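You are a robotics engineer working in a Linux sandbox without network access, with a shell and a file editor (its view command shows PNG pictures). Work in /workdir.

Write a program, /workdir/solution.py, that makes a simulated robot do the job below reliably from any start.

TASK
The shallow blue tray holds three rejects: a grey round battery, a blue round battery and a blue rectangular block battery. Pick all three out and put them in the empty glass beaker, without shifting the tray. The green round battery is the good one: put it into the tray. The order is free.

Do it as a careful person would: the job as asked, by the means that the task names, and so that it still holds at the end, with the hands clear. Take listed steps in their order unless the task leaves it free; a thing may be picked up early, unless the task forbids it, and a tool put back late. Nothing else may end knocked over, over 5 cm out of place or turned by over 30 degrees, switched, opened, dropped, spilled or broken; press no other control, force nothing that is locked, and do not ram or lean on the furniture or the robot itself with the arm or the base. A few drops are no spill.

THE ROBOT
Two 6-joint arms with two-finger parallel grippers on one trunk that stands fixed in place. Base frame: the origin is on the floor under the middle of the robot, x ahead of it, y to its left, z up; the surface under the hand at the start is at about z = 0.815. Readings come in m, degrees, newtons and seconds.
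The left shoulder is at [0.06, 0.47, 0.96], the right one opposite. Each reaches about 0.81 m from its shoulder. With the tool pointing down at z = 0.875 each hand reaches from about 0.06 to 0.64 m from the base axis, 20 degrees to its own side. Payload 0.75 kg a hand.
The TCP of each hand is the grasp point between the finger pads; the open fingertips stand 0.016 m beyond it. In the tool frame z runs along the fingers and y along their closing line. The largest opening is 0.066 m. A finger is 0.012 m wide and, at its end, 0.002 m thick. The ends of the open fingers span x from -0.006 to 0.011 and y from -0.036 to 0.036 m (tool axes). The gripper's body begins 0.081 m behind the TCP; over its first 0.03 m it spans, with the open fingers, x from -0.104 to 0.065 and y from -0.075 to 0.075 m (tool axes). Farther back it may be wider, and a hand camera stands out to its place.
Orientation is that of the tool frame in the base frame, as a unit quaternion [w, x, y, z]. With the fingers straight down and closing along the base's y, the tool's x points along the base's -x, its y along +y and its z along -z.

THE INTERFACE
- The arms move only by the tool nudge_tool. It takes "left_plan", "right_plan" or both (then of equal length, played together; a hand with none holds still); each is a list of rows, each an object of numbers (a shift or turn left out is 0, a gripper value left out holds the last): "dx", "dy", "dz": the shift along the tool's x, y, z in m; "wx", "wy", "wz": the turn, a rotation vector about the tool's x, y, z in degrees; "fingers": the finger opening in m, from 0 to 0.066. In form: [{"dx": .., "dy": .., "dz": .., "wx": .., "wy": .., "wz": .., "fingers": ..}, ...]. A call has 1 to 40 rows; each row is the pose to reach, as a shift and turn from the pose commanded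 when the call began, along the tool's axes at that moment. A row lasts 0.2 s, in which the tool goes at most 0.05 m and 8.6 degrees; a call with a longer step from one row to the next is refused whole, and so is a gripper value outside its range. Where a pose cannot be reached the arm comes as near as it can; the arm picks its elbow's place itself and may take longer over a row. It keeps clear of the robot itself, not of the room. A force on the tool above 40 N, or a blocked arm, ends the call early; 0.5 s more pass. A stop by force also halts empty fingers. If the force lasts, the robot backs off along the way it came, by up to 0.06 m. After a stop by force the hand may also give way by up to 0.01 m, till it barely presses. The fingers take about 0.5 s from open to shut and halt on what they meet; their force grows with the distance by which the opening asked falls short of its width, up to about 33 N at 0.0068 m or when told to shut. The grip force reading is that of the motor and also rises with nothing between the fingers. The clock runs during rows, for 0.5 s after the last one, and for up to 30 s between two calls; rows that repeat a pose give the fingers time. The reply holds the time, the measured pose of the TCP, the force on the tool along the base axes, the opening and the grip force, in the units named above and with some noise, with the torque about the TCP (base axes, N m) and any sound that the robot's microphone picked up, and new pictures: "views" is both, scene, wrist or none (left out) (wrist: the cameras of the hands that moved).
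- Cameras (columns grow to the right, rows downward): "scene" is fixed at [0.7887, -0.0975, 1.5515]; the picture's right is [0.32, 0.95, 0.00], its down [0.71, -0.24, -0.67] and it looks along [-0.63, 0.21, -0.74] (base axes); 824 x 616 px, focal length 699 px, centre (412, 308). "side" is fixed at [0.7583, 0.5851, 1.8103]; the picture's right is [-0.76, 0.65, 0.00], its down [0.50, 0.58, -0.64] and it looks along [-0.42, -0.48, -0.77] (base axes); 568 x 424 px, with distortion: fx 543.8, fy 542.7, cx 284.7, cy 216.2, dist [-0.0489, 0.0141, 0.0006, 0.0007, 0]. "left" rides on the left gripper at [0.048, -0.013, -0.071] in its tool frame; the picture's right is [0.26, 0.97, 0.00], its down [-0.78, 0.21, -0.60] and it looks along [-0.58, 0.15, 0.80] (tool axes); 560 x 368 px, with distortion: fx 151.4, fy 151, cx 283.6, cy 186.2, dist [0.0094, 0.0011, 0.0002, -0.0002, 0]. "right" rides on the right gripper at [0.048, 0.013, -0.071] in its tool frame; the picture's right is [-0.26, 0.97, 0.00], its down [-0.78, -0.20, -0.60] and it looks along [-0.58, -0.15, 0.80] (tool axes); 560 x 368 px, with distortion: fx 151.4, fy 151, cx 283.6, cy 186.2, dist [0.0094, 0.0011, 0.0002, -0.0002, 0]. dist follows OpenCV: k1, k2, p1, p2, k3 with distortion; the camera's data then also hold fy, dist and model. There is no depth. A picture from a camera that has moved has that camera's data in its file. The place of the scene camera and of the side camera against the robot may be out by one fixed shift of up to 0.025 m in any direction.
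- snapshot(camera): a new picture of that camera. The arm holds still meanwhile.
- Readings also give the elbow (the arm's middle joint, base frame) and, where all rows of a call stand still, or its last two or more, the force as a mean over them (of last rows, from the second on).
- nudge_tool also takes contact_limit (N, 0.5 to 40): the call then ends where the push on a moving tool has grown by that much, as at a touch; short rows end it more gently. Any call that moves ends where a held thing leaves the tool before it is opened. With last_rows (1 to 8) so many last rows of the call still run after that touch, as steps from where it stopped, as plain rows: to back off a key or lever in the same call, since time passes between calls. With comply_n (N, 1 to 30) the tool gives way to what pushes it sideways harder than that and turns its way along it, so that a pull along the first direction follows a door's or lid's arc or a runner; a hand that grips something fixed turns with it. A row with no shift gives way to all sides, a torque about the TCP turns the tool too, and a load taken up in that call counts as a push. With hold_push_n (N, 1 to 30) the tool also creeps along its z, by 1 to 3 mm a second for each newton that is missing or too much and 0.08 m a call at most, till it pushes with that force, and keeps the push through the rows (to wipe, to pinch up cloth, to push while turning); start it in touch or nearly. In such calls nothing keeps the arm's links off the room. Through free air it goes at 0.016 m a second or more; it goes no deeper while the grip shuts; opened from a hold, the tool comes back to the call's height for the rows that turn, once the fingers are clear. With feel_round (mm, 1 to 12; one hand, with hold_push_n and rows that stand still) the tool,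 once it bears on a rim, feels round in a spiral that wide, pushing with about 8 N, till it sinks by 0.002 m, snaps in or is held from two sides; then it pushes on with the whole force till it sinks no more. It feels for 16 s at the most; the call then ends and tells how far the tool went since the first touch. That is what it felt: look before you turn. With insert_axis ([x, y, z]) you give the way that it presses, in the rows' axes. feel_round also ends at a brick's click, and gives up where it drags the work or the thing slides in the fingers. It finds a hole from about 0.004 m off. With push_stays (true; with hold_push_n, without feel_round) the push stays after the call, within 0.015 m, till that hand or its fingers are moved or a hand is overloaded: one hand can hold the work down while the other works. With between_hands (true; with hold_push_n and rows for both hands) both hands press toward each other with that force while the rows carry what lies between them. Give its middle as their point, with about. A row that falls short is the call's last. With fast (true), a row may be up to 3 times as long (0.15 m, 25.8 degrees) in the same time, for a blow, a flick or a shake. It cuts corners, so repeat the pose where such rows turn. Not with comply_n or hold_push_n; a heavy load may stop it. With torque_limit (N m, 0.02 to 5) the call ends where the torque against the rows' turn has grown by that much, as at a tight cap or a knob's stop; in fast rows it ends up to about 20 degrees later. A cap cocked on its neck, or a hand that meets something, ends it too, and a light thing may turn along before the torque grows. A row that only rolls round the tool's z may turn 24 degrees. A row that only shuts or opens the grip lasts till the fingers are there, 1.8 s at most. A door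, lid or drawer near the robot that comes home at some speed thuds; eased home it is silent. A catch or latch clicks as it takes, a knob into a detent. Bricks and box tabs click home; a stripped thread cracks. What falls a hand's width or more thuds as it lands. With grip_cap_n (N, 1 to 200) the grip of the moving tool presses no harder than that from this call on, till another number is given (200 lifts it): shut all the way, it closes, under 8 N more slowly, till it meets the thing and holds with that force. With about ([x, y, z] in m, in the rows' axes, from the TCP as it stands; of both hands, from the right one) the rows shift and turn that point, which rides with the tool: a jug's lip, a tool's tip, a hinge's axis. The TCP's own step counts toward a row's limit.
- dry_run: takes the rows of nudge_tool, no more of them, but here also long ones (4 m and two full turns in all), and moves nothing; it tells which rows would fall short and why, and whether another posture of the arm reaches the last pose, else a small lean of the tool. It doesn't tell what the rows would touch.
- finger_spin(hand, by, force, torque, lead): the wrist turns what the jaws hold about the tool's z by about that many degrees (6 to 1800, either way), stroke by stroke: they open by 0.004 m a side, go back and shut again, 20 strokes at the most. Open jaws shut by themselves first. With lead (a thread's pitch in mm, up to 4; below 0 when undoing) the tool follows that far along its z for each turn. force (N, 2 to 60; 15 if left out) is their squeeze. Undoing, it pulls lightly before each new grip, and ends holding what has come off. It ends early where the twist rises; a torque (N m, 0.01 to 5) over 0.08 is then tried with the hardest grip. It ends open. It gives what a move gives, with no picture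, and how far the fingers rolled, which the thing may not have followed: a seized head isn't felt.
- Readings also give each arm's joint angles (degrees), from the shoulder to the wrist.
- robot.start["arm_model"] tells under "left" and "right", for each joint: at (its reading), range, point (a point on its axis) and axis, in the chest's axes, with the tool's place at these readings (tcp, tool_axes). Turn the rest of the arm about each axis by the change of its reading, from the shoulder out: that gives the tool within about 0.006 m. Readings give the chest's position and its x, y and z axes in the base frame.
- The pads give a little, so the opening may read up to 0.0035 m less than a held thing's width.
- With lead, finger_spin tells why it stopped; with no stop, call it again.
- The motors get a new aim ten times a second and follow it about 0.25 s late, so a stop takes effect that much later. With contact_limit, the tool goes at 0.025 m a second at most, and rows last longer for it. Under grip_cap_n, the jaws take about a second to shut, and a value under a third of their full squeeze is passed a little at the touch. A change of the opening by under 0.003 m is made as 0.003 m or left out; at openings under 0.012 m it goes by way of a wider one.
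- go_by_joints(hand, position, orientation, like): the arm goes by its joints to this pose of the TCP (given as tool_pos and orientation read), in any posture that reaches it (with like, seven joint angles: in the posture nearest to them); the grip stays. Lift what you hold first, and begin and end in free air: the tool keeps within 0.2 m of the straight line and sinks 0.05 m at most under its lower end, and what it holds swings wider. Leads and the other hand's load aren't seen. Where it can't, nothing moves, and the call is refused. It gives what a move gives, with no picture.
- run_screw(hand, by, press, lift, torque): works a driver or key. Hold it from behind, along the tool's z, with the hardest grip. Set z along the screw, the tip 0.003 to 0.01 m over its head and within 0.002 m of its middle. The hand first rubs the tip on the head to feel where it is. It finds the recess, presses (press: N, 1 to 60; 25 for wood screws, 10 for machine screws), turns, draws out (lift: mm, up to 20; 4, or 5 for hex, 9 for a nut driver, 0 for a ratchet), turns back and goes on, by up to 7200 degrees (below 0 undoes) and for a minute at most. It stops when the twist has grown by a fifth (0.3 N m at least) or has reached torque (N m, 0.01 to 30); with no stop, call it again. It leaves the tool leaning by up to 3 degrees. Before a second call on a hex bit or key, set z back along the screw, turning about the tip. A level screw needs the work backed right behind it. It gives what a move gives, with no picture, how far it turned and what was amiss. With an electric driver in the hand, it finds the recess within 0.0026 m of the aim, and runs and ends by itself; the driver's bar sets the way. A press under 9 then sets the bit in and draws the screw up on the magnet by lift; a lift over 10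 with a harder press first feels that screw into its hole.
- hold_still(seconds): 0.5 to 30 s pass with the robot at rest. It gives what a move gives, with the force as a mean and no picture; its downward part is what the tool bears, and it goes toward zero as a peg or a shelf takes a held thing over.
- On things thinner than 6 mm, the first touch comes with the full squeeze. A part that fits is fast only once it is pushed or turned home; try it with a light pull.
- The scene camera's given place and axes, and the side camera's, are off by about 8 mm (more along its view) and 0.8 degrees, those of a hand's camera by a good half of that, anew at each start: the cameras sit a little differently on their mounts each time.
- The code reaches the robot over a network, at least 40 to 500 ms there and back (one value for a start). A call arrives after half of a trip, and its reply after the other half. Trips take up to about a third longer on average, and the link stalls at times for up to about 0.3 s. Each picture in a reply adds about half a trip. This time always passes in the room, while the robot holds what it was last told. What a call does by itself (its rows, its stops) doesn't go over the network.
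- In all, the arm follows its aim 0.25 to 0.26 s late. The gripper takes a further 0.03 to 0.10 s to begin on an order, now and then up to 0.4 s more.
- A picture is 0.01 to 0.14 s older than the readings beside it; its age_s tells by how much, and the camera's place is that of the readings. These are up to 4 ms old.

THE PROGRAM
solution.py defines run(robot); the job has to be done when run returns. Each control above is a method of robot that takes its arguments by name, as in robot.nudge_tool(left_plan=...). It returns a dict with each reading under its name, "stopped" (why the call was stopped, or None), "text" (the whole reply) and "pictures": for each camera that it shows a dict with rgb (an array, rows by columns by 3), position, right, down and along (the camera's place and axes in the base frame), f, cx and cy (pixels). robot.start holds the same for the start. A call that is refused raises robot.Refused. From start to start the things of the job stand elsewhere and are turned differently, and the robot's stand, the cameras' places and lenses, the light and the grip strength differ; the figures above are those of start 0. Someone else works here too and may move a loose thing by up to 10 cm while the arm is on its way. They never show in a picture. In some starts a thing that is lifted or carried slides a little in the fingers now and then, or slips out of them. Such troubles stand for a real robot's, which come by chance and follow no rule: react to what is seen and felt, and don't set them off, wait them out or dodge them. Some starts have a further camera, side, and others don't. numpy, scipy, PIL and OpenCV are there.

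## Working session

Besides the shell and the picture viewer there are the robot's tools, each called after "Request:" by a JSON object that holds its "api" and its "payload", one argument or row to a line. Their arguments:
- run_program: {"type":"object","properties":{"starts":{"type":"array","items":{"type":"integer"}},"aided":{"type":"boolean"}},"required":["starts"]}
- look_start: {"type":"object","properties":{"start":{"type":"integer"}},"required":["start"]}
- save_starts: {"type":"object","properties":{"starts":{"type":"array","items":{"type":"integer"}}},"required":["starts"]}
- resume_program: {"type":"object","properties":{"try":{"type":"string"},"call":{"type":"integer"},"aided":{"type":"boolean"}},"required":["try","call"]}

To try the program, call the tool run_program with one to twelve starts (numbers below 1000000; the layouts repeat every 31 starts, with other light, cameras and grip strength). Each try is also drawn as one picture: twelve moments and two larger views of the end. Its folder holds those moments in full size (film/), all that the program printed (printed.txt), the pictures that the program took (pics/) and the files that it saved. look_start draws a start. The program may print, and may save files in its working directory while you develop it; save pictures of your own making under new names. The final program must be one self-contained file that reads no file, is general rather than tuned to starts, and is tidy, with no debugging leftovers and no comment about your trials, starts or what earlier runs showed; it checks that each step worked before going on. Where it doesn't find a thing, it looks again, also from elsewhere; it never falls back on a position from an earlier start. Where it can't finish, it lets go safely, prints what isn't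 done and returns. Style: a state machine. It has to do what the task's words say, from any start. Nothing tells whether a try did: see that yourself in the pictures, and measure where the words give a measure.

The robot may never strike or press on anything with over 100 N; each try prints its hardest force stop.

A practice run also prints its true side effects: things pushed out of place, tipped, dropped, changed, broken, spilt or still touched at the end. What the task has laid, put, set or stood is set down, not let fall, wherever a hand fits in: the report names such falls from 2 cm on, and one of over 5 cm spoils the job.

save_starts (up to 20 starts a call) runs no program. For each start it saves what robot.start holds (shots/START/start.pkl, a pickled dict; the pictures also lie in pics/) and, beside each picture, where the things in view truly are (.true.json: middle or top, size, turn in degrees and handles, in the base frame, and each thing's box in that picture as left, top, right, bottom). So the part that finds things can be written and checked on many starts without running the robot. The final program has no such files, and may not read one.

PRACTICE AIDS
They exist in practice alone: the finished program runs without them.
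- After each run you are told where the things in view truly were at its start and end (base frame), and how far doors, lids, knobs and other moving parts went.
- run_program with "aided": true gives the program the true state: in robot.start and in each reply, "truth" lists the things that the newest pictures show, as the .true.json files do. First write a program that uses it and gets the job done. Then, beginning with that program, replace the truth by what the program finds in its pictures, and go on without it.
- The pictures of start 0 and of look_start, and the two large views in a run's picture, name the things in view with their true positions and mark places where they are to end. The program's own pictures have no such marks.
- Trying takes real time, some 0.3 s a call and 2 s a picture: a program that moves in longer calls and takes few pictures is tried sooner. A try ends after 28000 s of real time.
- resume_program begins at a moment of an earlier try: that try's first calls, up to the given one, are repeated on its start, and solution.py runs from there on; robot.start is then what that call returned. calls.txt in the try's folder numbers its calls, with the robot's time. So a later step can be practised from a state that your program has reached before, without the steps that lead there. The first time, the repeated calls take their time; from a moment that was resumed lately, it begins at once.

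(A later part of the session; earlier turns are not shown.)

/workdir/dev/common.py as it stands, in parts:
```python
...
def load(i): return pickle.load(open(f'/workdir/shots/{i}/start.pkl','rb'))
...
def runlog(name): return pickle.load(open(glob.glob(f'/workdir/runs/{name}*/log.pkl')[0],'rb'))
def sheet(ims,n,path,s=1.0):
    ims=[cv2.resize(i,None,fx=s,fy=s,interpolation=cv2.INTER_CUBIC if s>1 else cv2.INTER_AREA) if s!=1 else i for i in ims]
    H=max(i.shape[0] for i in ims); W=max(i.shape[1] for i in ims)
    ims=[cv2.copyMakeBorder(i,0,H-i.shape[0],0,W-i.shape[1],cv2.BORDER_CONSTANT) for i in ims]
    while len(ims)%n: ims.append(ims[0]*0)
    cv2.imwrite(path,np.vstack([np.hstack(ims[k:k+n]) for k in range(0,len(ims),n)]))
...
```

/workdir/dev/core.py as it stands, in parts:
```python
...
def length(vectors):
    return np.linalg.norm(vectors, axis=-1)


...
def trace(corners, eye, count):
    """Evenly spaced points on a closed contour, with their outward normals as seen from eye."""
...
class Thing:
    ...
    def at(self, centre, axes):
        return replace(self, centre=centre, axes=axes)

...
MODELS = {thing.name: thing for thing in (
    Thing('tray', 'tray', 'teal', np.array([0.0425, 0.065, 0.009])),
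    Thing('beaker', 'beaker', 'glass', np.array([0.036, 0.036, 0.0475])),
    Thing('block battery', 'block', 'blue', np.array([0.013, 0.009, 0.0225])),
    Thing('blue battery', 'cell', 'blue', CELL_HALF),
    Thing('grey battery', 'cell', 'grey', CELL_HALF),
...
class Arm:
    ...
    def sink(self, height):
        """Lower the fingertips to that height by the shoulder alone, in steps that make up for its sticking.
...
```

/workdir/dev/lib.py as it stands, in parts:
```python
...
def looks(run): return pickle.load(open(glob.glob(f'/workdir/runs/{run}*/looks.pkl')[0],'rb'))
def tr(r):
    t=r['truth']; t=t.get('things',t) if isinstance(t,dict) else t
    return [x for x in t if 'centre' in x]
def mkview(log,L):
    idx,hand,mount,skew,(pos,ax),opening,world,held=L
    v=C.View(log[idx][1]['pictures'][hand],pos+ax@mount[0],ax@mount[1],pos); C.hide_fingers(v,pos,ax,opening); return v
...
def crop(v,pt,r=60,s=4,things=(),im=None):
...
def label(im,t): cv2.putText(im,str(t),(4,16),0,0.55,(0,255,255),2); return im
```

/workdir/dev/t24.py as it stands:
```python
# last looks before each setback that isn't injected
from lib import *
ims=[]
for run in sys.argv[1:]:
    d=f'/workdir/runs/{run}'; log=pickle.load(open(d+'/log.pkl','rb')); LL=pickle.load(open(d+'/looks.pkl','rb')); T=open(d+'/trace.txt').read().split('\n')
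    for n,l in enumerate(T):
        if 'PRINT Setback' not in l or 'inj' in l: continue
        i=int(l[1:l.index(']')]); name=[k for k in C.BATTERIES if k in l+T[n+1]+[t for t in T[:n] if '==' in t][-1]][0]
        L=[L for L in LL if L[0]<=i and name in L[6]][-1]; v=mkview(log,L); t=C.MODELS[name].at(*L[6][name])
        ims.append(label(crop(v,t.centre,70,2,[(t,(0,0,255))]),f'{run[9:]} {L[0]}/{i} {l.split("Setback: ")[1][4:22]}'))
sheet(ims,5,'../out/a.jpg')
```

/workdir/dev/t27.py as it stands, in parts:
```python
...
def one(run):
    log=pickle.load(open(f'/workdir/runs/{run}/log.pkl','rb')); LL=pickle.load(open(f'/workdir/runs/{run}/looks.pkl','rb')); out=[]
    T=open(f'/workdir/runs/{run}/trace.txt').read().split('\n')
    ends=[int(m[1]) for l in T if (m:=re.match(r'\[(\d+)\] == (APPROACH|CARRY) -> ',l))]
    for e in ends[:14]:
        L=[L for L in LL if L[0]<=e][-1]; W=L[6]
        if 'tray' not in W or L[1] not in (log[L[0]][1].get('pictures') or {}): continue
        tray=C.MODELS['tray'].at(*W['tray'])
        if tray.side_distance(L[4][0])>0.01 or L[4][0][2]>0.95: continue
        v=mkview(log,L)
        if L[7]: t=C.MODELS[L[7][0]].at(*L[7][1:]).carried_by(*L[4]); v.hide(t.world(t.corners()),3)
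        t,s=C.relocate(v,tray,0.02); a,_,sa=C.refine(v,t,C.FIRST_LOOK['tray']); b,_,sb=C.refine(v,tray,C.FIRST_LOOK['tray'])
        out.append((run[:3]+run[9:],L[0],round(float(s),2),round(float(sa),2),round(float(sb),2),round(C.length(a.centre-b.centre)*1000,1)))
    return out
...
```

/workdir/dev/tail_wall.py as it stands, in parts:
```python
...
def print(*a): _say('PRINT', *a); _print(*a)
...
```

Request:
{"api": "run_program", "payload": {
  "starts": [7,9,16,20],
  "aided": true
}}

```text
start 7: the program ran to its end; ended at 452 s after 228 calls; force stops 0; side effects: none; picture: runs/026_start7/film.png
truly, at the start (base frame, m): block battery middle [0.499, 0.087, 0.843], turned 0.0 degrees; lab beaker middle [0.303, 0.124, 0.862], turned 172.0 degrees; rechargeable battery middle [0.49, 0.016, 0.826], turned 0.0 degrees; rechargeable battery middle [0.49, 0.048, 0.826], turned 0.0 degrees; rechargeable battery middle [0.352, -0.208, 0.822], turned -58.0 degrees; battery tray top [0.49, 0.05, 0.818], turned -90.0 degrees; battery tray middle [0.49, 0.05, 0.824], turned -90.0 degrees; tester spring contact middle [0.571, 0.157, 0.841], slid to -0.0 (shut 0.0, open 0.004); cross screwdriver middle [0.55, -0.18, 0.83], turned -84.0 degrees; battery tester middle [0.62, 0.15, 0.829], turned -98.0 degrees; test key middle [0.642, 0.147, 0.844], slid to -0.0 (shut 0.0, open 0.002); plywood offcut middle [0.57, 0.41, 0.818], turned -40.0 degrees
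truly, at the end (base frame, m): lab beaker middle [0.302, 0.126, 0.862], turned 174.0 degrees; rechargeable battery middle [0.282, 0.118, 0.857], turned -137.0 degrees; rechargeable battery middle [0.493, 0.042, 0.826], turned -136.0 degrees; battery tray top [0.492, 0.054, 0.818], turned -89.0 degrees; spray bottle trigger middle [0.64, -0.473, 1.04], turned to -0.0 degrees (shut 0.0, open 20.0); kitchen scale tare button middle [0.564, 0.465, 0.834], slid to -0.0 (shut 0.0, open 0.002); spray bottle middle [0.627, -0.439, 0.95], turned 110.0 degrees; plywood offcut middle [0.57, 0.41, 0.818], turned -40.0 degrees; music kit middle [0.359, -0.734, 0.827], turned -90.0 degrees
truly, parts that move: tester spring contact slides from 0 (shut) to 4 (open) mm: -0 at the start, -0 to -0 on the way, -0 at the end; test key slides from 0 (shut) to 2 (open) mm: -0 at the start, -0 to -0 on the way, -0 at the end; kitchen scale tare button slides from 0 (shut) to 2 (open) mm: -0 at the start, -0 to -0 on the way, -0 at the end; spray bottle trigger turns from 0 (shut) to 20 (open) degrees: -0 at the start, -0 to -0 on the way, -0 at the end; charger switch turns from -12 (shut) to 12 (open) degrees: -12 at the start, -12 to -12 on the way, -12 at the end; left spring contact slides from 0 (shut) to 4 (open) mm: -0 at the start, -0 to -0 on the way, -0 at the end; right spring contact slides from 0 (shut) to 4 (open) mm: -0 at the start, -0 to -0 on the way, -0 at the end
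Setback: carry was cut short: inj
Setback: carry was cut short: inj
Setback: the grey battery is no longer where it was
Done: the three rejects are in the beaker and the green battery is in the tray.

start 9: the program ran to its end; ended at 569 s after 238 calls; force stops 0; side effects: none; picture: runs/026_start9/film.png
truly, at the start (base frame, m): block battery middle [0.549, 0.037, 0.843], turned 0.0 degrees; lab beaker middle [0.347, -0.021, 0.862], turned -120.0 degrees; rechargeable battery middle [0.54, -0.034, 0.826], turned 0.0 degrees; rechargeable battery middle [0.54, -0.002, 0.826], turned 0.0 degrees; rechargeable battery middle [0.395, -0.277, 0.822], turned 94.0 degrees; battery tray top [0.54, 0.0, 0.818], turned -90.0 degrees; cross screwdriver middle [0.6, -0.23, 0.83], turned -84.0 degrees; battery tray middle [0.54, 0.0, 0.824], turned -90.0 degrees; tester spring contact middle [0.621, 0.107, 0.841], slid to -0.0 (shut 0.0, open 0.004)
truly, at the end (base frame, m): block battery middle [0.335, -0.015, 0.843], turned -35.0 degrees; lab beaker middle [0.346, -0.021, 0.862], turned -120.0 degrees; rechargeable battery middle [0.478, -0.028, 0.831], turned -7.0 degrees; rechargeable battery middle [0.351, -0.032, 0.826], turned 32.0 degrees; rechargeable battery middle [0.539, -0.005, 0.826], turned 48.0 degrees; battery tray top [0.541, -0.001, 0.818], turned -90.0 degrees; kitchen scale tare button middle [0.614, 0.415, 0.834], slid to -0.0 (shut 0.0, open 0.002); spray bottle trigger middle [0.69, -0.523, 1.04], turned to -0.0 degrees (shut 0.0, open 20.0); spray bottle middle [0.677, -0.489, 0.95], turned 110.0 degrees; plywood offcut middle [0.62, 0.36, 0.818], turned -40.0 degrees
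truly, parts that move: tester spring contact slides from 0 (shut) to 4 (open) mm: -0 at the start, -0 to -0 on the way, -0 at the end; kitchen scale tare button slides from 0 (shut) to 2 (open) mm: -0 at the start, -0 to -0 on the way, -0 at the end; spray bottle trigger turns from 0 (shut) to 20 (open) degrees: -0 at the start, -0 to -0 on the way, -0 at the end; test key slides from 0 (shut) to 2 (open) mm: -0 at the start, -0 to -0 on the way, -0 at the end; right spring contact slides from 0 (shut) to 4 (open) mm: -0 at the start, -0 to -0 on the way, -0 at the end; left spring contact slides from 0 (shut) to 4 (open) mm: -0 at the start, -0 to -0 on the way, -0 at the end; charger switch turns from -12 (shut) to 12 (open) degrees: -12 at the start, -12 to -12 on the way, -12 at the end
Setback: carry was cut short: inj
Setback: carry was cut short: inj
Setback: the grey battery is no longer where it was
Setback: the grey battery is no longer where it was
Setback: the grey battery is no longer where it was
Setback: the grey battery is no longer where it was
Not done: the grey battery is not in its place (no hand can get at it).

start 16: the program ran to its end; ended at 368 s after 184 calls; force stops 0; side effects: none; picture: runs/026_start16/film.png
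truly, at the start (base frame, m): block battery middle [0.499, 0.137, 0.843], turned 0.0 degrees; lab beaker middle [0.287, 0.137, 0.862], turned 175.0 degrees; rechargeable battery middle [0.49, 0.066, 0.826], turned 0.0 degrees; rechargeable battery middle [0.49, 0.098, 0.826], turned 0.0 degrees; rechargeable battery middle [0.339, -0.1, 0.822], turned -75.0 degrees; battery tray top [0.49, 0.1, 0.818], turned -90.0 degrees; battery tray middle [0.49, 0.1, 0.824], turned -90.0 degrees; tester spring contact middle [0.571, 0.207, 0.841], slid to -0.0 (shut 0.0, open 0.004); cross screwdriver middle [0.55, -0.13, 0.83], turned -84.0 degrees; battery tester middle [0.62, 0.2, 0.829], turned -98.0 degrees; test key middle [0.642, 0.197, 0.844], slid to -0.0 (shut 0.0, open 0.002)
truly, at the end (base frame, m): lab beaker middle [0.28, 0.139, 0.862], turned -179.0 degrees; rechargeable battery middle [0.263, 0.147, 0.856], turned 145.0 degrees; rechargeable battery middle [0.487, 0.102, 0.826], turned -45.0 degrees; battery tray top [0.49, 0.105, 0.818], turned -90.0 degrees; spray bottle trigger middle [0.64, -0.423, 1.04], turned to -0.0 degrees (shut 0.0, open 20.0); music kit middle [0.359, -0.684, 0.827], turned -90.0 degrees; kitchen scale tare button middle [0.564, 0.515, 0.834], slid to -0.0 (shut 0.0, open 0.002); plywood offcut middle [0.57, 0.46, 0.818], turned -40.0 degrees; spray bottle middle [0.627, -0.389, 0.95], turned 110.0 degrees; tester spring contact middle [0.571, 0.207, 0.841], slid to -0.0 (shut 0.0, open 0.004)
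truly, parts that move: tester spring contact slides from 0 (shut) to 4 (open) mm: -0 at the start, -0 to -0 on the way, -0 at the end; test key slides from 0 (shut) to 2 (open) mm: -0 at the start, -0 to -0 on the way, -0 at the end; kitchen scale tare button slides from 0 (shut) to 2 (open) mm: -0 at the start, -0 to -0 on the way, -0 at the end; spray bottle trigger turns from 0 (shut) to 20 (open) degrees: -0 at the start, -0 to -0 on the way, -0 at the end; charger switch turns from -12 (shut) to 12 (open) degrees: -12 at the start, -12 to -12 on the way, -12 at the end; right spring contact slides from 0 (shut) to 4 (open) mm: -0 at the start, -0 to -0 on the way, -0 at the end; left spring contact slides from 0 (shut) to 4 (open) mm: -0 at the start, -0 to -0 on the way, -0 at the end
Setback: carry was cut short: inj
Setback: carry was cut short: inj
Done: the three rejects are in the beaker and the green battery is in the tray.

start 20: the program ran to its end; ended at 368 s after 175 calls; force stops 0; side effects: none; picture: runs/026_start20/film.png
truly, at the start (base frame, m): block battery middle [0.499, 0.087, 0.843], turned 0.0 degrees; lab beaker middle [0.348, 0.103, 0.862], turned 130.0 degrees; rechargeable battery middle [0.49, 0.016, 0.826], turned 0.0 degrees; rechargeable battery middle [0.49, 0.048, 0.826], turned 0.0 degrees; rechargeable battery middle [0.28, -0.08, 0.822], turned 100.0 degrees; battery tray top [0.49, 0.05, 0.818], turned -90.0 degrees; battery tray middle [0.49, 0.05, 0.824], turned -90.0 degrees; tester spring contact middle [0.571, 0.157, 0.841], slid to -0.0 (shut 0.0, open 0.004); cross screwdriver middle [0.55, -0.18, 0.83], turned -84.0 degrees; battery tester middle [0.62, 0.15, 0.829], turned -98.0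 degrees; test key middle [0.642, 0.147, 0.844], slid to -0.0 (shut 0.0, open 0.002)
truly, at the end (base frame, m): lab beaker middle [0.348, 0.101, 0.862], turned 130.0 degrees; rechargeable battery middle [0.379, 0.076, 0.822], turned 54.0 degrees; rechargeable battery middle [0.48, 0.049, 0.826], turned 121.0 degrees; battery tray top [0.49, 0.05, 0.818], turned -90.0 degrees; spray bottle trigger middle [0.64, -0.473, 1.04], turned to -0.0 degrees (shut 0.0, open 20.0); kitchen scale tare button middle [0.564, 0.465, 0.834], slid to -0.0 (shut 0.0, open 0.002); spray bottle middle [0.627, -0.439, 0.95], turned 110.0 degrees; plywood offcut middle [0.57, 0.41, 0.818], turned -40.0 degrees; music kit middle [0.359, -0.734, 0.827], turned -90.0 degrees
truly, parts that move: tester spring contact slides from 0 (shut) to 4 (open) mm: -0 at the start, -0 to -0 on the way, -0 at the end; test key slides from 0 (shut) to 2 (open) mm: -0 at the start, -0 to -0 on the way, -0 at the end; kitchen scale tare button slides from 0 (shut) to 2 (open) mm: -0 at the start, -0 to -0 on the way, -0 at the end; spray bottle trigger turns from 0 (shut) to 20 (open) degrees: -0 at the start, -0 to -0 on the way, -0 at the end; right spring contact slides from 0 (shut) to 4 (open) mm: -0 at the start, -0 to -0 on the way, -0 at the end; left spring contact slides from 0 (shut) to 4 (open) mm: -0 at the start, -0 to -0 on the way, -0 at the end; charger switch turns from -12 (shut) to 12 (open) degrees: -12 at the start, -12 to -12 on the way, -12 at the end
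Setback: carry was cut short: inj
Setback: carry was cut short: inj
Not done: the blue battery is not in its place (no hand can get at it).
```

```bash
cd /workdir/dev; python rep.py 026 | grep -v "^       \[" | cut -c1-330; python t24.py 026_start7 026_start9; python - <<'EOF'
import glob,re,numpy as np
np.set_printoptions(suppress=True,precision=1)
for pre in ('01[1-6]','01[78]','02[01]','02[4-6]'):
    L=[float(l.split()[3]) for f in glob.glob(f'/workdir/runs/{pre}*/trace.txt') for l in open(f) if 'sink left' in l]
    print(pre,len(L),np.percentile(L,[0,2,10,25,50,90]))
EOF
```

```text
026_start7 229 | l:block 1.9/12/0, l:blue 2.2/12/0, l:blue 2.9/5/-5, l:grey 2.7/24/0, l:grey 4.0/24/-5, l:grey 2.3/12/0, r:green 2.8/30/0 | drops 0.5/0 1.2/0 1.3/0 0.3/30
      tray@55[ 0. -1.  0.] tray@61[1. 0. 0.] tray@71[-1.  0.  0.] tray@126[1. 1. 0.] tray@154[ 0. -1.  0.] tray@155[-1.  4.  0.] tray@156[0. 1. 0.] tray@182[2. 0. 0.] beaker@40[0. 3. 1.] stops 159:14.2 restate@77 restate@132 low@53:-1.6 low@60:-1.7 low@115:-1.5
026_start9 239 | l:block 3.5/36/0, r:blue 3.9/36/5, l:blue 4.5/16/-10, r:grey 3.3/30/5, r:grey 4.4/12/10, r:grey 3.8/10/10, r:grey 4.1/12/10, r:grey 3.8/8/5, r:green 2.4/30/0 | drops 0.5/10 2.1/10 0.0/30
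      tray@107[ 0. -1.  0.] tray@113[1. 0. 0.] stops 220:3.0 restate@54 restate@61 restate@119 low@78:-1.3
026_start16 185 | l:block 1.7/0/0, l:blue 2.0/6/0, l:blue 2.0/0/0, l:grey 2.2/12/0, l:grey 2.2/12/0, l:green 1.4/24/0 | drops 0.5/0 1.2/0 1.3/0 0.0/21
      tray@110[0. 1. 0.] tray@137[0. 4. 0.] beaker@38[-6.  1.  0.] stops restate@58 restate@120 low@22:-1.3 low@76:-1.7
026_start20 176 | l:block 1.9/12/0, l:blue 2.6/13/-5, l:grey 3.1/24/-5, l:grey 2.8/19/-5, l:green 0.9/12/0 | drops 0.5/0 1.1/10 0.1/11
      stops restate@68 restate@98 low@23:-2.4 low@160:-1.9
01[1-6] 100 [-10.7  -2.2  -0.9   0.1   0.9   1.9]
01[78] 130 [-3.  -2.2 -1.4 -0.5  0.6  1.5]
02[01] 117 [-2.7 -2.4 -1.1 -0.4  0.6  1.5]
02[4-6] 131 [-8.3 -2.7 -1.6 -0.8  0.5  1.6]
```

View /workdir/out/a.jpg

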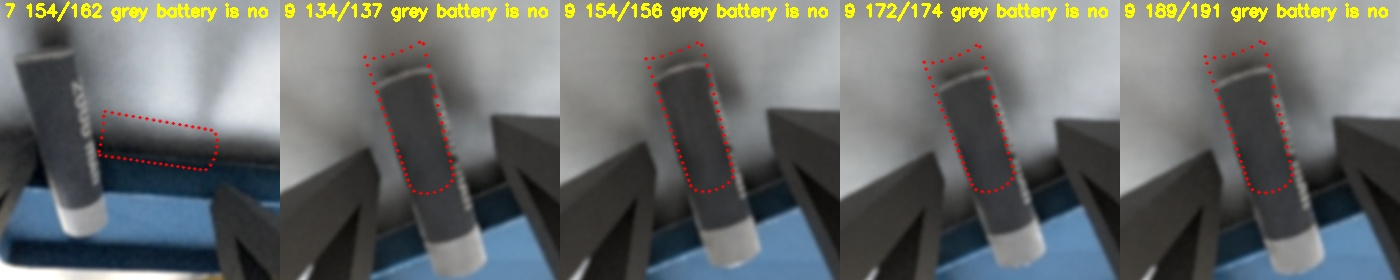

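```bash
cd /workdir/dev; sed -n '/^\[12[6-9]\]\|^\[13[0-9]\]/p' ../runs/026_start16/trace.txt | grep -v "refine tray\|accept tray" | cut -c1-140; grep "accept grey\|refine grey" ../runs/026_start9/trace.txt | sed -n '/^\[13[0-9]\]/p' | tail -9 | cut -c1-130; python - <<'EOF'
from lib import *
run='026_start16'; log=runlog(run); LL=looks(run); ims=[]
for i in range(126,139):
    r=log[i][1]
    if r.get('truth'): print(i,[(x['name'][:5],x['centre'],x['yaw']) for x in tr(r) if x['name'] in('battery tray','rechargeable battery') and x['centre'][0]>.42])
for L in [L for L in LL if 126<=L[0]<=138][-3:]:
    v=mkview(log,L); t=C.MODELS['grey battery'].at(*L[6].get('grey battery',L[6]['tray'])); ims.append(label(crop(v,t.centre,80,2,[(t,(0,0,255))]),L[0]))
sheet(ims,3,'../out/a.jpg')
EOF
```

```text
[126]   travel right [ 280. -423. 1085.] miss [-2.3 -1.   4.2] lag [ 0.06 -1.15 -0.76  0.01  0.12  0.11] [0 0 0 1 1 0]
[126] == CHOOSE -> APPROACH left grey battery t 246 w 0.0659 cost 2.2 lean 12 roll 0 
[127]   travel left [492.  75. 899.] miss [-0.6 -0.5  2.1] lag [-0.09 -0.22 -0.08  0.26 -0.33 -0.47] [0 1 1 1 0 0]
[127]   refine grey battery [476.1  70.1 825.5] -1.7 moved [-3.3 -0.9] skew [-9.6  0.  -0. ] share 0.81
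[127]   refine grey battery [477.7  71.1 825.5] 0.2 moved [-1.7  0.2] skew [-0.  0. -0.] share 0.64
[127]   accept grey battery 0.99 True armskew [ 0.2  0.6 -2.4]
[129] == APPROACH -> GRASP left grey battery t 252 w 0.027  
[130]   creep 0.028 off [ 0.6 -0.4 21.9] lean 3.7 lag [-0.16 -0.66 -0.38 -0.03 -0.18  0.13] [0 1 1 0 0 1]
[130]   refine grey battery [476.1  70.1 825.5] -1.2 moved [-3.5 -0.8] skew [-4.4 -0.  -0. ] share 0.73
[130]   refine grey battery [477.5  71.4 825.5] -1.4 moved [-2.1  0.5] skew [-0. -0. -0.] share 0.42
[130]   accept grey battery 0.93 True armskew [ 0.1  0.6 -2.3]
[131]   creep 0.012 off [ 2.1 -1.5 13.7] lean 3.8 lag [-0.14 -0.57 -0.23  0.07 -0.47 -0.01] [0 1 1 1 0 0]
[131]   refine grey battery [475.6  69.6 825.5] -1.4 moved [-3.5 -1.7] skew [-5.1 -0.  -0. ] share 0.77
[131]   refine grey battery [477.3  71.1 825.5] -0.1 moved [-1.8 -0.2] skew [-0.  0. -0.] share 0.46
[131]   accept grey battery 0.92 True armskew [ 0.1  0.7 -2.3]
[131]   line_up True off [ 2.5 -1.3 13.4] lag [-0.14 -0.57 -0.23  0.07 -0.47 -0.01] [0 1 1 1 0 0]
[136]   sink left -1.2 off [ 0.6 -0.1 -1.2] lag [-2.2  -0.57] 
[130]   refine grey battery [474.1 -26.1 822. ] -10.8 moved [-0.4  1.6] skew [ 1.3 -0.   0. ] share 0.75
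[130]   refine grey battery [473.9 -26.  822. ] -11.0 moved [-0.6  1.6] skew [ 0. -0.  0.] share 0.72
[130]   accept grey battery 0.71 True armskew [ 9.1  1.3 -0.1]
[133]   refine grey battery [472.8 -27.  822. ] -11.7 moved [0.9 1.1] skew [-0.1  0.   0. ] share 0.59
[133]   accept grey battery 0.71 True armskew [ 8.9  1.3 -0.1]
[134]   refine grey battery [470.6 -31.4 822. ] -18.3 moved [-0.1 -0.4] skew [-0.  0. -0.] share 0.03
[134]   accept grey battery 0.37 False armskew [ 8.9  1.3 -0.1]
126 [('recha', [0.479, 0.068, 0.826], 0.0)]
127 [('recha', [0.479, 0.068, 0.826], 0.0), ('batte', [0.49, 0.101, 0.824], -90.0)]
128 [('recha', [0.479, 0.068, 0.826], 0.0), ('batte', [0.49, 0.101, 0.824], -90.0)]
129 [('recha', [0.479, 0.068, 0.826], 0.0), ('batte', [0.49, 0.101, 0.824], -90.0)]
130 [('recha', [0.479, 0.068, 0.826], 0.0), ('batte', [0.49, 0.101, 0.824], -90.0)]
131 [('recha', [0.479, 0.068, 0.826], 0.0), ('batte', [0.49, 0.101, 0.824], -90.0)]
132 [('recha', [0.479, 0.068, 0.826], 0.0), ('batte', [0.49, 0.101, 0.824], -90.0)]
133 [('recha', [0.479, 0.068, 0.826], 0.0), ('batte', [0.49, 0.101, 0.824], -90.0)]
134 [('recha', [0.479, 0.068, 0.826], 0.0), ('batte', [0.49, 0.101, 0.824], -90.0)]
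135 [('recha', [0.479, 0.068, 0.826], 0.0), ('batte', [0.49, 0.101, 0.824], -90.0)]
136 [('recha', [0.479, 0.068, 0.826], 0.0), ('batte', [0.49, 0.101, 0.824], -90.0)]
137 [('recha', [0.479, 0.068, 0.826], 3.0), ('batte', [0.49, 0.105, 0.824], -90.0)]
138 [('recha', [0.479, 0.068, 0.826], 3.0), ('batte', [0.49, 0.105, 0.824], -90.0)]
```

View /workdir/out/a.jpg

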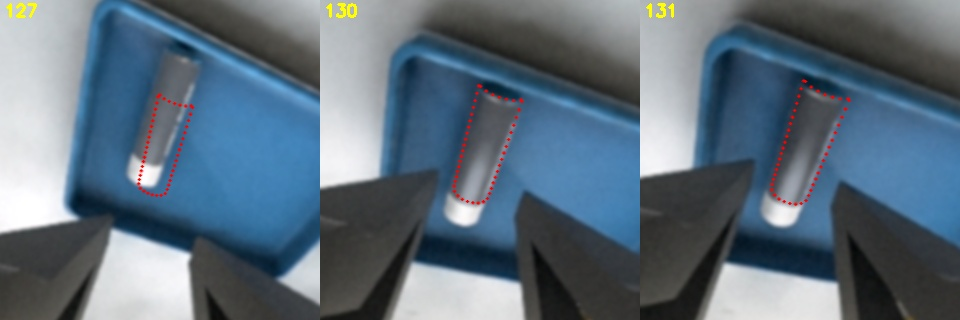

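```bash
cd /workdir/dev; cat > t28.py <<'EOF'
from lib import *
import os,re
from multiprocessing import Pool
runs=sorted(os.path.basename(os.path.dirname(p)) for p in glob.glob('/workdir/runs/0[1-9][0-9]*/looks.pkl') if os.path.basename(os.path.dirname(p))>=sys.argv[1])
def one(run):
    log=pickle.load(open(f'/workdir/runs/{run}/log.pkl','rb')); T=open(f'/workdir/runs/{run}/trace.txt').read().split('\n'); out=[]
    def tray(i):
        while i>=0:
            t=[x for x in tr(log[i][1]) if x['name']=='battery tray'] if log[i][1].get('truth') else []
            if t: return np.array(t[0]['centre'])*1000
            i-=1
    start=sink=None; intray=False
    for l in T:
        if not l.startswith('['): continue
        i=int(l[1:l.index(']')]); w=l.split()
        if 'refine' in l and 'battery' in l: intray='825.5]' in l
        if 'sink left' in l: sink=(i,float(w[3]))
        if 'line_up' in l and start is None: start=i
        if 'armskew' in l: sk=float(l.split('[')[-1].split()[0])
        if '==' in l:
            if sink and start and ((w[2]=='GRASP' and intray and w[6]!='block') or (w[2]=='RELEASE' and w[6]=='green')) and tray(start) is not None:
                a,b,c,d=tray(start),tray(sink[0]),tray(sink[0]+1),tray(i)
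                out.append((run[:3]+'_'+run[9:],w[2],w[4],sink[1],C.length(b-a),C.length(c-b),C.length(d-c),w[5],sk))
            start=sink=None
    return out
with Pool(2) as p: R=sum(p.map(one,runs),[])
for kind in ('GRASP','RELEASE'):
    S=[r for r in R if r[1]==kind]; print(kind,len(S))
    for lo,hi in ((-9,-1.2),(-1.2,-.5),(-.5,.3),(.3,1),(1,1.7),(1.7,20)):
        A=np.array([r[4:7] for r in S if lo<=r[3]<hi]).reshape(-1,3)
        print('  left',lo,hi,len(A),'n>1.5mm sink/close/lift',(A>1.5).sum(0),'max',A.max(0,initial=0),'failed',sum(r[2] not in('CARRY','VERIFY') for r in S if lo<=r[3]<hi))
print([(r[0],r[1][0],r[3],*np.round(r[4:7]).astype(int).tolist(),r[7][0]) for r in R if max(r[4:7])>1.5])
EOF
python t28.py 015
```

```text
GRASP 118
  left -9 -1.2 0 n>1.5mm sink/close/lift [0 0 0] max [0. 0. 0.] failed 0
  left -1.2 -0.5 14 n>1.5mm sink/close/lift [1 1 0] max [2.2 4.  0. ] failed 0
  left -0.5 0.3 29 n>1.5mm sink/close/lift [0 1 0] max [0. 2. 0.] failed 0
  left 0.3 1 30 n>1.5mm sink/close/lift [0 0 0] max [1. 1. 0.] failed 0
  left 1 1.7 44 n>1.5mm sink/close/lift [0 2 0] max [1.4 2.  1. ] failed 0
  left 1.7 20 1 n>1.5mm sink/close/lift [0 1 1] max [1.  9.8 6.3] failed 1
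RELEASE 38
  left -9 -1.2 0 n>1.5mm sink/close/lift [0 0 0] max [0. 0. 0.] failed 0
  left -1.2 -0.5 4 n>1.5mm sink/close/lift [1 0 0] max [2.2 1.4 0. ] failed 0
  left -0.5 0.3 6 n>1.5mm sink/close/lift [0 0 0] max [0. 0. 0.] failed 0
  left 0.3 1 7 n>1.5mm sink/close/lift [0 0 0] max [0. 0. 0.] failed 0
  left 1 1.7 20 n>1.5mm sink/close/lift [0 0 0] max [0. 0. 0.] failed 0
  left 1.7 20 1 n>1.5mm sink/close/lift [0 0 0] max [0. 0. 0.] failed 0
[('016_13', 'R', -0.6, 2, 1, 0, 'r'), ('018_35', 'G', -0.5, 0, 2, 0, 'r'), ('021_35', 'G', -0.7, 2, 1, 0, 'r'), ('024_29', 'G', 1.0, 0, 2, 0, 'l'), ('024_30', 'G', 1.4, 0, 2, 0, 'l'), ('025_13', 'G', 3.8, 1, 10, 6, 'r'), ('026_16', 'G', -1.2, 0, 4, 0, 'l')]
```

```bash
cd /workdir; ls; ls dev dev/src; wc -l dev/src/*.py; cat dev/build.py; cat dev/src/a_head.py
```

```text
dev
out
pics
runs
shots
solution.py
start0
dev:
build.py
col.py
common.py
core.py
e1.py
e2.py
e3.py
ed.py
err.pkl
err.py
fin.py
final_021.py
fing.pkl
fing.py
fing2.py
fing3.py
fric.pkl
fric.py
held_set.py
kin.py
kin2.py
lib.py
looks.py
p1.py
p2.py
p3.py
p4.py
p5.py
p6.py
p7.py
probe_fine.py
probe_lib.py
probe_touch.py
rep.py
seg.py
shape.py
src
src_011
src_016
src_018
src_021
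summ.py
summ2.py
t1.py
t10.py
t11.py
t12.py
t13.py
t14.py
t15.pkl
t15.py
t16.py
t17.py
t18.py
t19.py
t2.py
t20.py
t21.py
t22.py
t23.py
t24.py
t25.py
t26.py
t27.py
t28.py
t3.py
t4.py
t5.py
t6.py
t7.py
t8.py
t9.py
t_b.py
t_c.py
t_false.py
t_h.py
t_h2.py
t_h3.py
t_h4.py
t_held.py
t_lag.py
t_mv.py
t_plan.py
t_plan2.py
t_q.py
t_red.py
t_scene.py
t_scene2.py
t_slide.py
t_tight.py
t_tray.py
tail.py
tail_lay.py
tail_slip.py
tail_wall.py
tau.py
tray1.py
wv.py

dev/src:
a_head.py
b_things.py
c_vision.py
d_arm.py
e_plan.py
f_job.py
  116 dev/src/a_head.py
  130 dev/src/b_things.py
  398 dev/src/c_vision.py
  293 dev/src/d_arm.py
  233 dev/src/e_plan.py
  503 dev/src/f_job.py
 1673 total
import glob,sys
core=''.join(open(f).read() for f in sorted(glob.glob('/workdir/dev/src/*.py')))
core=core.rstrip('\n')+'\n'
open('/workdir/dev/core.py','w').write(core)
if len(sys.argv)>1:
    tail='' if sys.argv[1]=='final' else open('/workdir/dev/'+sys.argv[1]).read()
    open('/workdir/solution.py','w').write(core+tail)
"""Move three reject batteries from the tray to the beaker and the green one into the tray.

The fixed camera says roughly where things are. Every grasp and release is then aimed by fitting
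the known shapes to the hand's own camera, which is calibrated on the fingers it sees. The job
itself is the state machine in class Job. Lengths are in metres and angles in radians.
"""
import copy
import itertools
from dataclasses import dataclass, replace
from enum import Enum, auto

import cv2
import numpy as np
from scipy.ndimage import gaussian_filter1d
from scipy.spatial.transform import Rotation

DEG = np.pi / 180
X, Y, Z = np.eye(3)
DOWN = np.diag([-1.0, 1.0, -1.0])

TABLE = 0.815
WORK_AREA = ((0.15, 0.78), (-0.50, 0.45))
TRAY_FLOOR = 0.0035
TRAY_CORNER = 0.008
TRAY_WALL = 0.004
TRAY_TAPER = 0.003
TRAY_BEAD = 0.0015
RIM_RADIUS = 0.034
BEAKER_BORE = 0.033
SLEEVE = (-0.0245, 0.0135)

TIP = np.array([0.0036, 0.0, 0.016])
MAX_OPENING = 0.066


# ---------------------------------------------------------------- geometry

def turn(vector):
    return Rotation.from_rotvec(vector).as_matrix()


def turn_vector(matrix):
    return Rotation.from_matrix(matrix).as_rotvec()


def about(axis, angles):
    return turn(np.multiply.outer(angles, axis))


def length(vectors):
    return np.linalg.norm(vectors, axis=-1)


def unit(vectors):
    return vectors / np.maximum(length(vectors), 1e-12)[..., None]


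def combinations(*values):
    return np.array(list(itertools.product(*values)), float)


def ramp(values, low, high):
    """-1 at low, +1 at high."""
    return np.clip(2 * (values - low) / (high - low) - 1, -1, 1)


def circle(radius, count):
    angles = np.arange(count) * 2 * np.pi / count
    return radius * np.c_[np.cos(angles), np.sin(angles), np.zeros(count)]


def rounded_rectangle(half_x, half_y, radius, z):
    arcs = circle(radius, 16)
    quarters = [np.roll(arcs, -4 * k, axis=0)[:5] + [sx * (half_x - radius), sy * (half_y - radius), z]
                for k, (sx, sy) in enumerate(((1, 1), (-1, 1), (-1, -1), (1, -1)))]
    return np.vstack(quarters)


def corner_distance(beyond):
    """Distance from a solid with square corners, given how far the point is beyond each of its faces."""
    return length(np.maximum(beyond, 0)) + np.minimum(beyond.max(-1), 0)


def hull_order(points, eye):
    """Indices of the points that make up their silhouette as seen from eye, in order."""
    along = unit(points.mean(0) - eye)
    across = unit(np.cross(along, np.eye(3)[np.abs(along).argmin()]))
    rays = (points - eye) @ np.array([across, np.cross(along, across), along]).T
    flat = 1000 * rays[:, :2] / np.maximum(rays[:, 2:], 1e-3)
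    return cv2.convexHull(flat.astype(np.float32), returnPoints=False).ravel()


def trace(corners, eye, count):
    """Evenly spaced points on a closed contour, with their outward normals as seen from eye."""
    edges = np.roll(corners, -1, axis=0) - corners
    seen = length(np.cross(edges, unit(corners - eye)))
    ends = np.cumsum(seen)
    marks = (np.arange(count) + 0.5) / count * ends[-1]
    index = np.searchsorted(ends, marks)
    points = corners[index] + edges[index] * (1 - (ends[index] - marks) / seen[index])[:, None]
    normals = unit(np.cross(edges[index], points - eye))
    return points, normals * np.sign(np.sum(normals * (points - points.mean(0))))


def finger_corners(opening, side, sections):
    """Corners of one finger's cross sections (z, x from, x to, inner y, outer y) in the tool frame."""
    return np.array([[x, side * (opening / 2 + y), z]
                     for z, x0, x1, y0, y1 in sections for x in (x0, x1) for y in (y0, y1)])


FINGER = ((0.016, -0.0012, 0.0085, 0.0, 0.0018),
          (-0.024, -0.0164, 0.0164, 0.0042, 0.0196),
          (-0.050, -0.029, 0.031, 0.004, 0.027),
          (-0.066, -0.031, 0.029, 0.004, 0.027))
```

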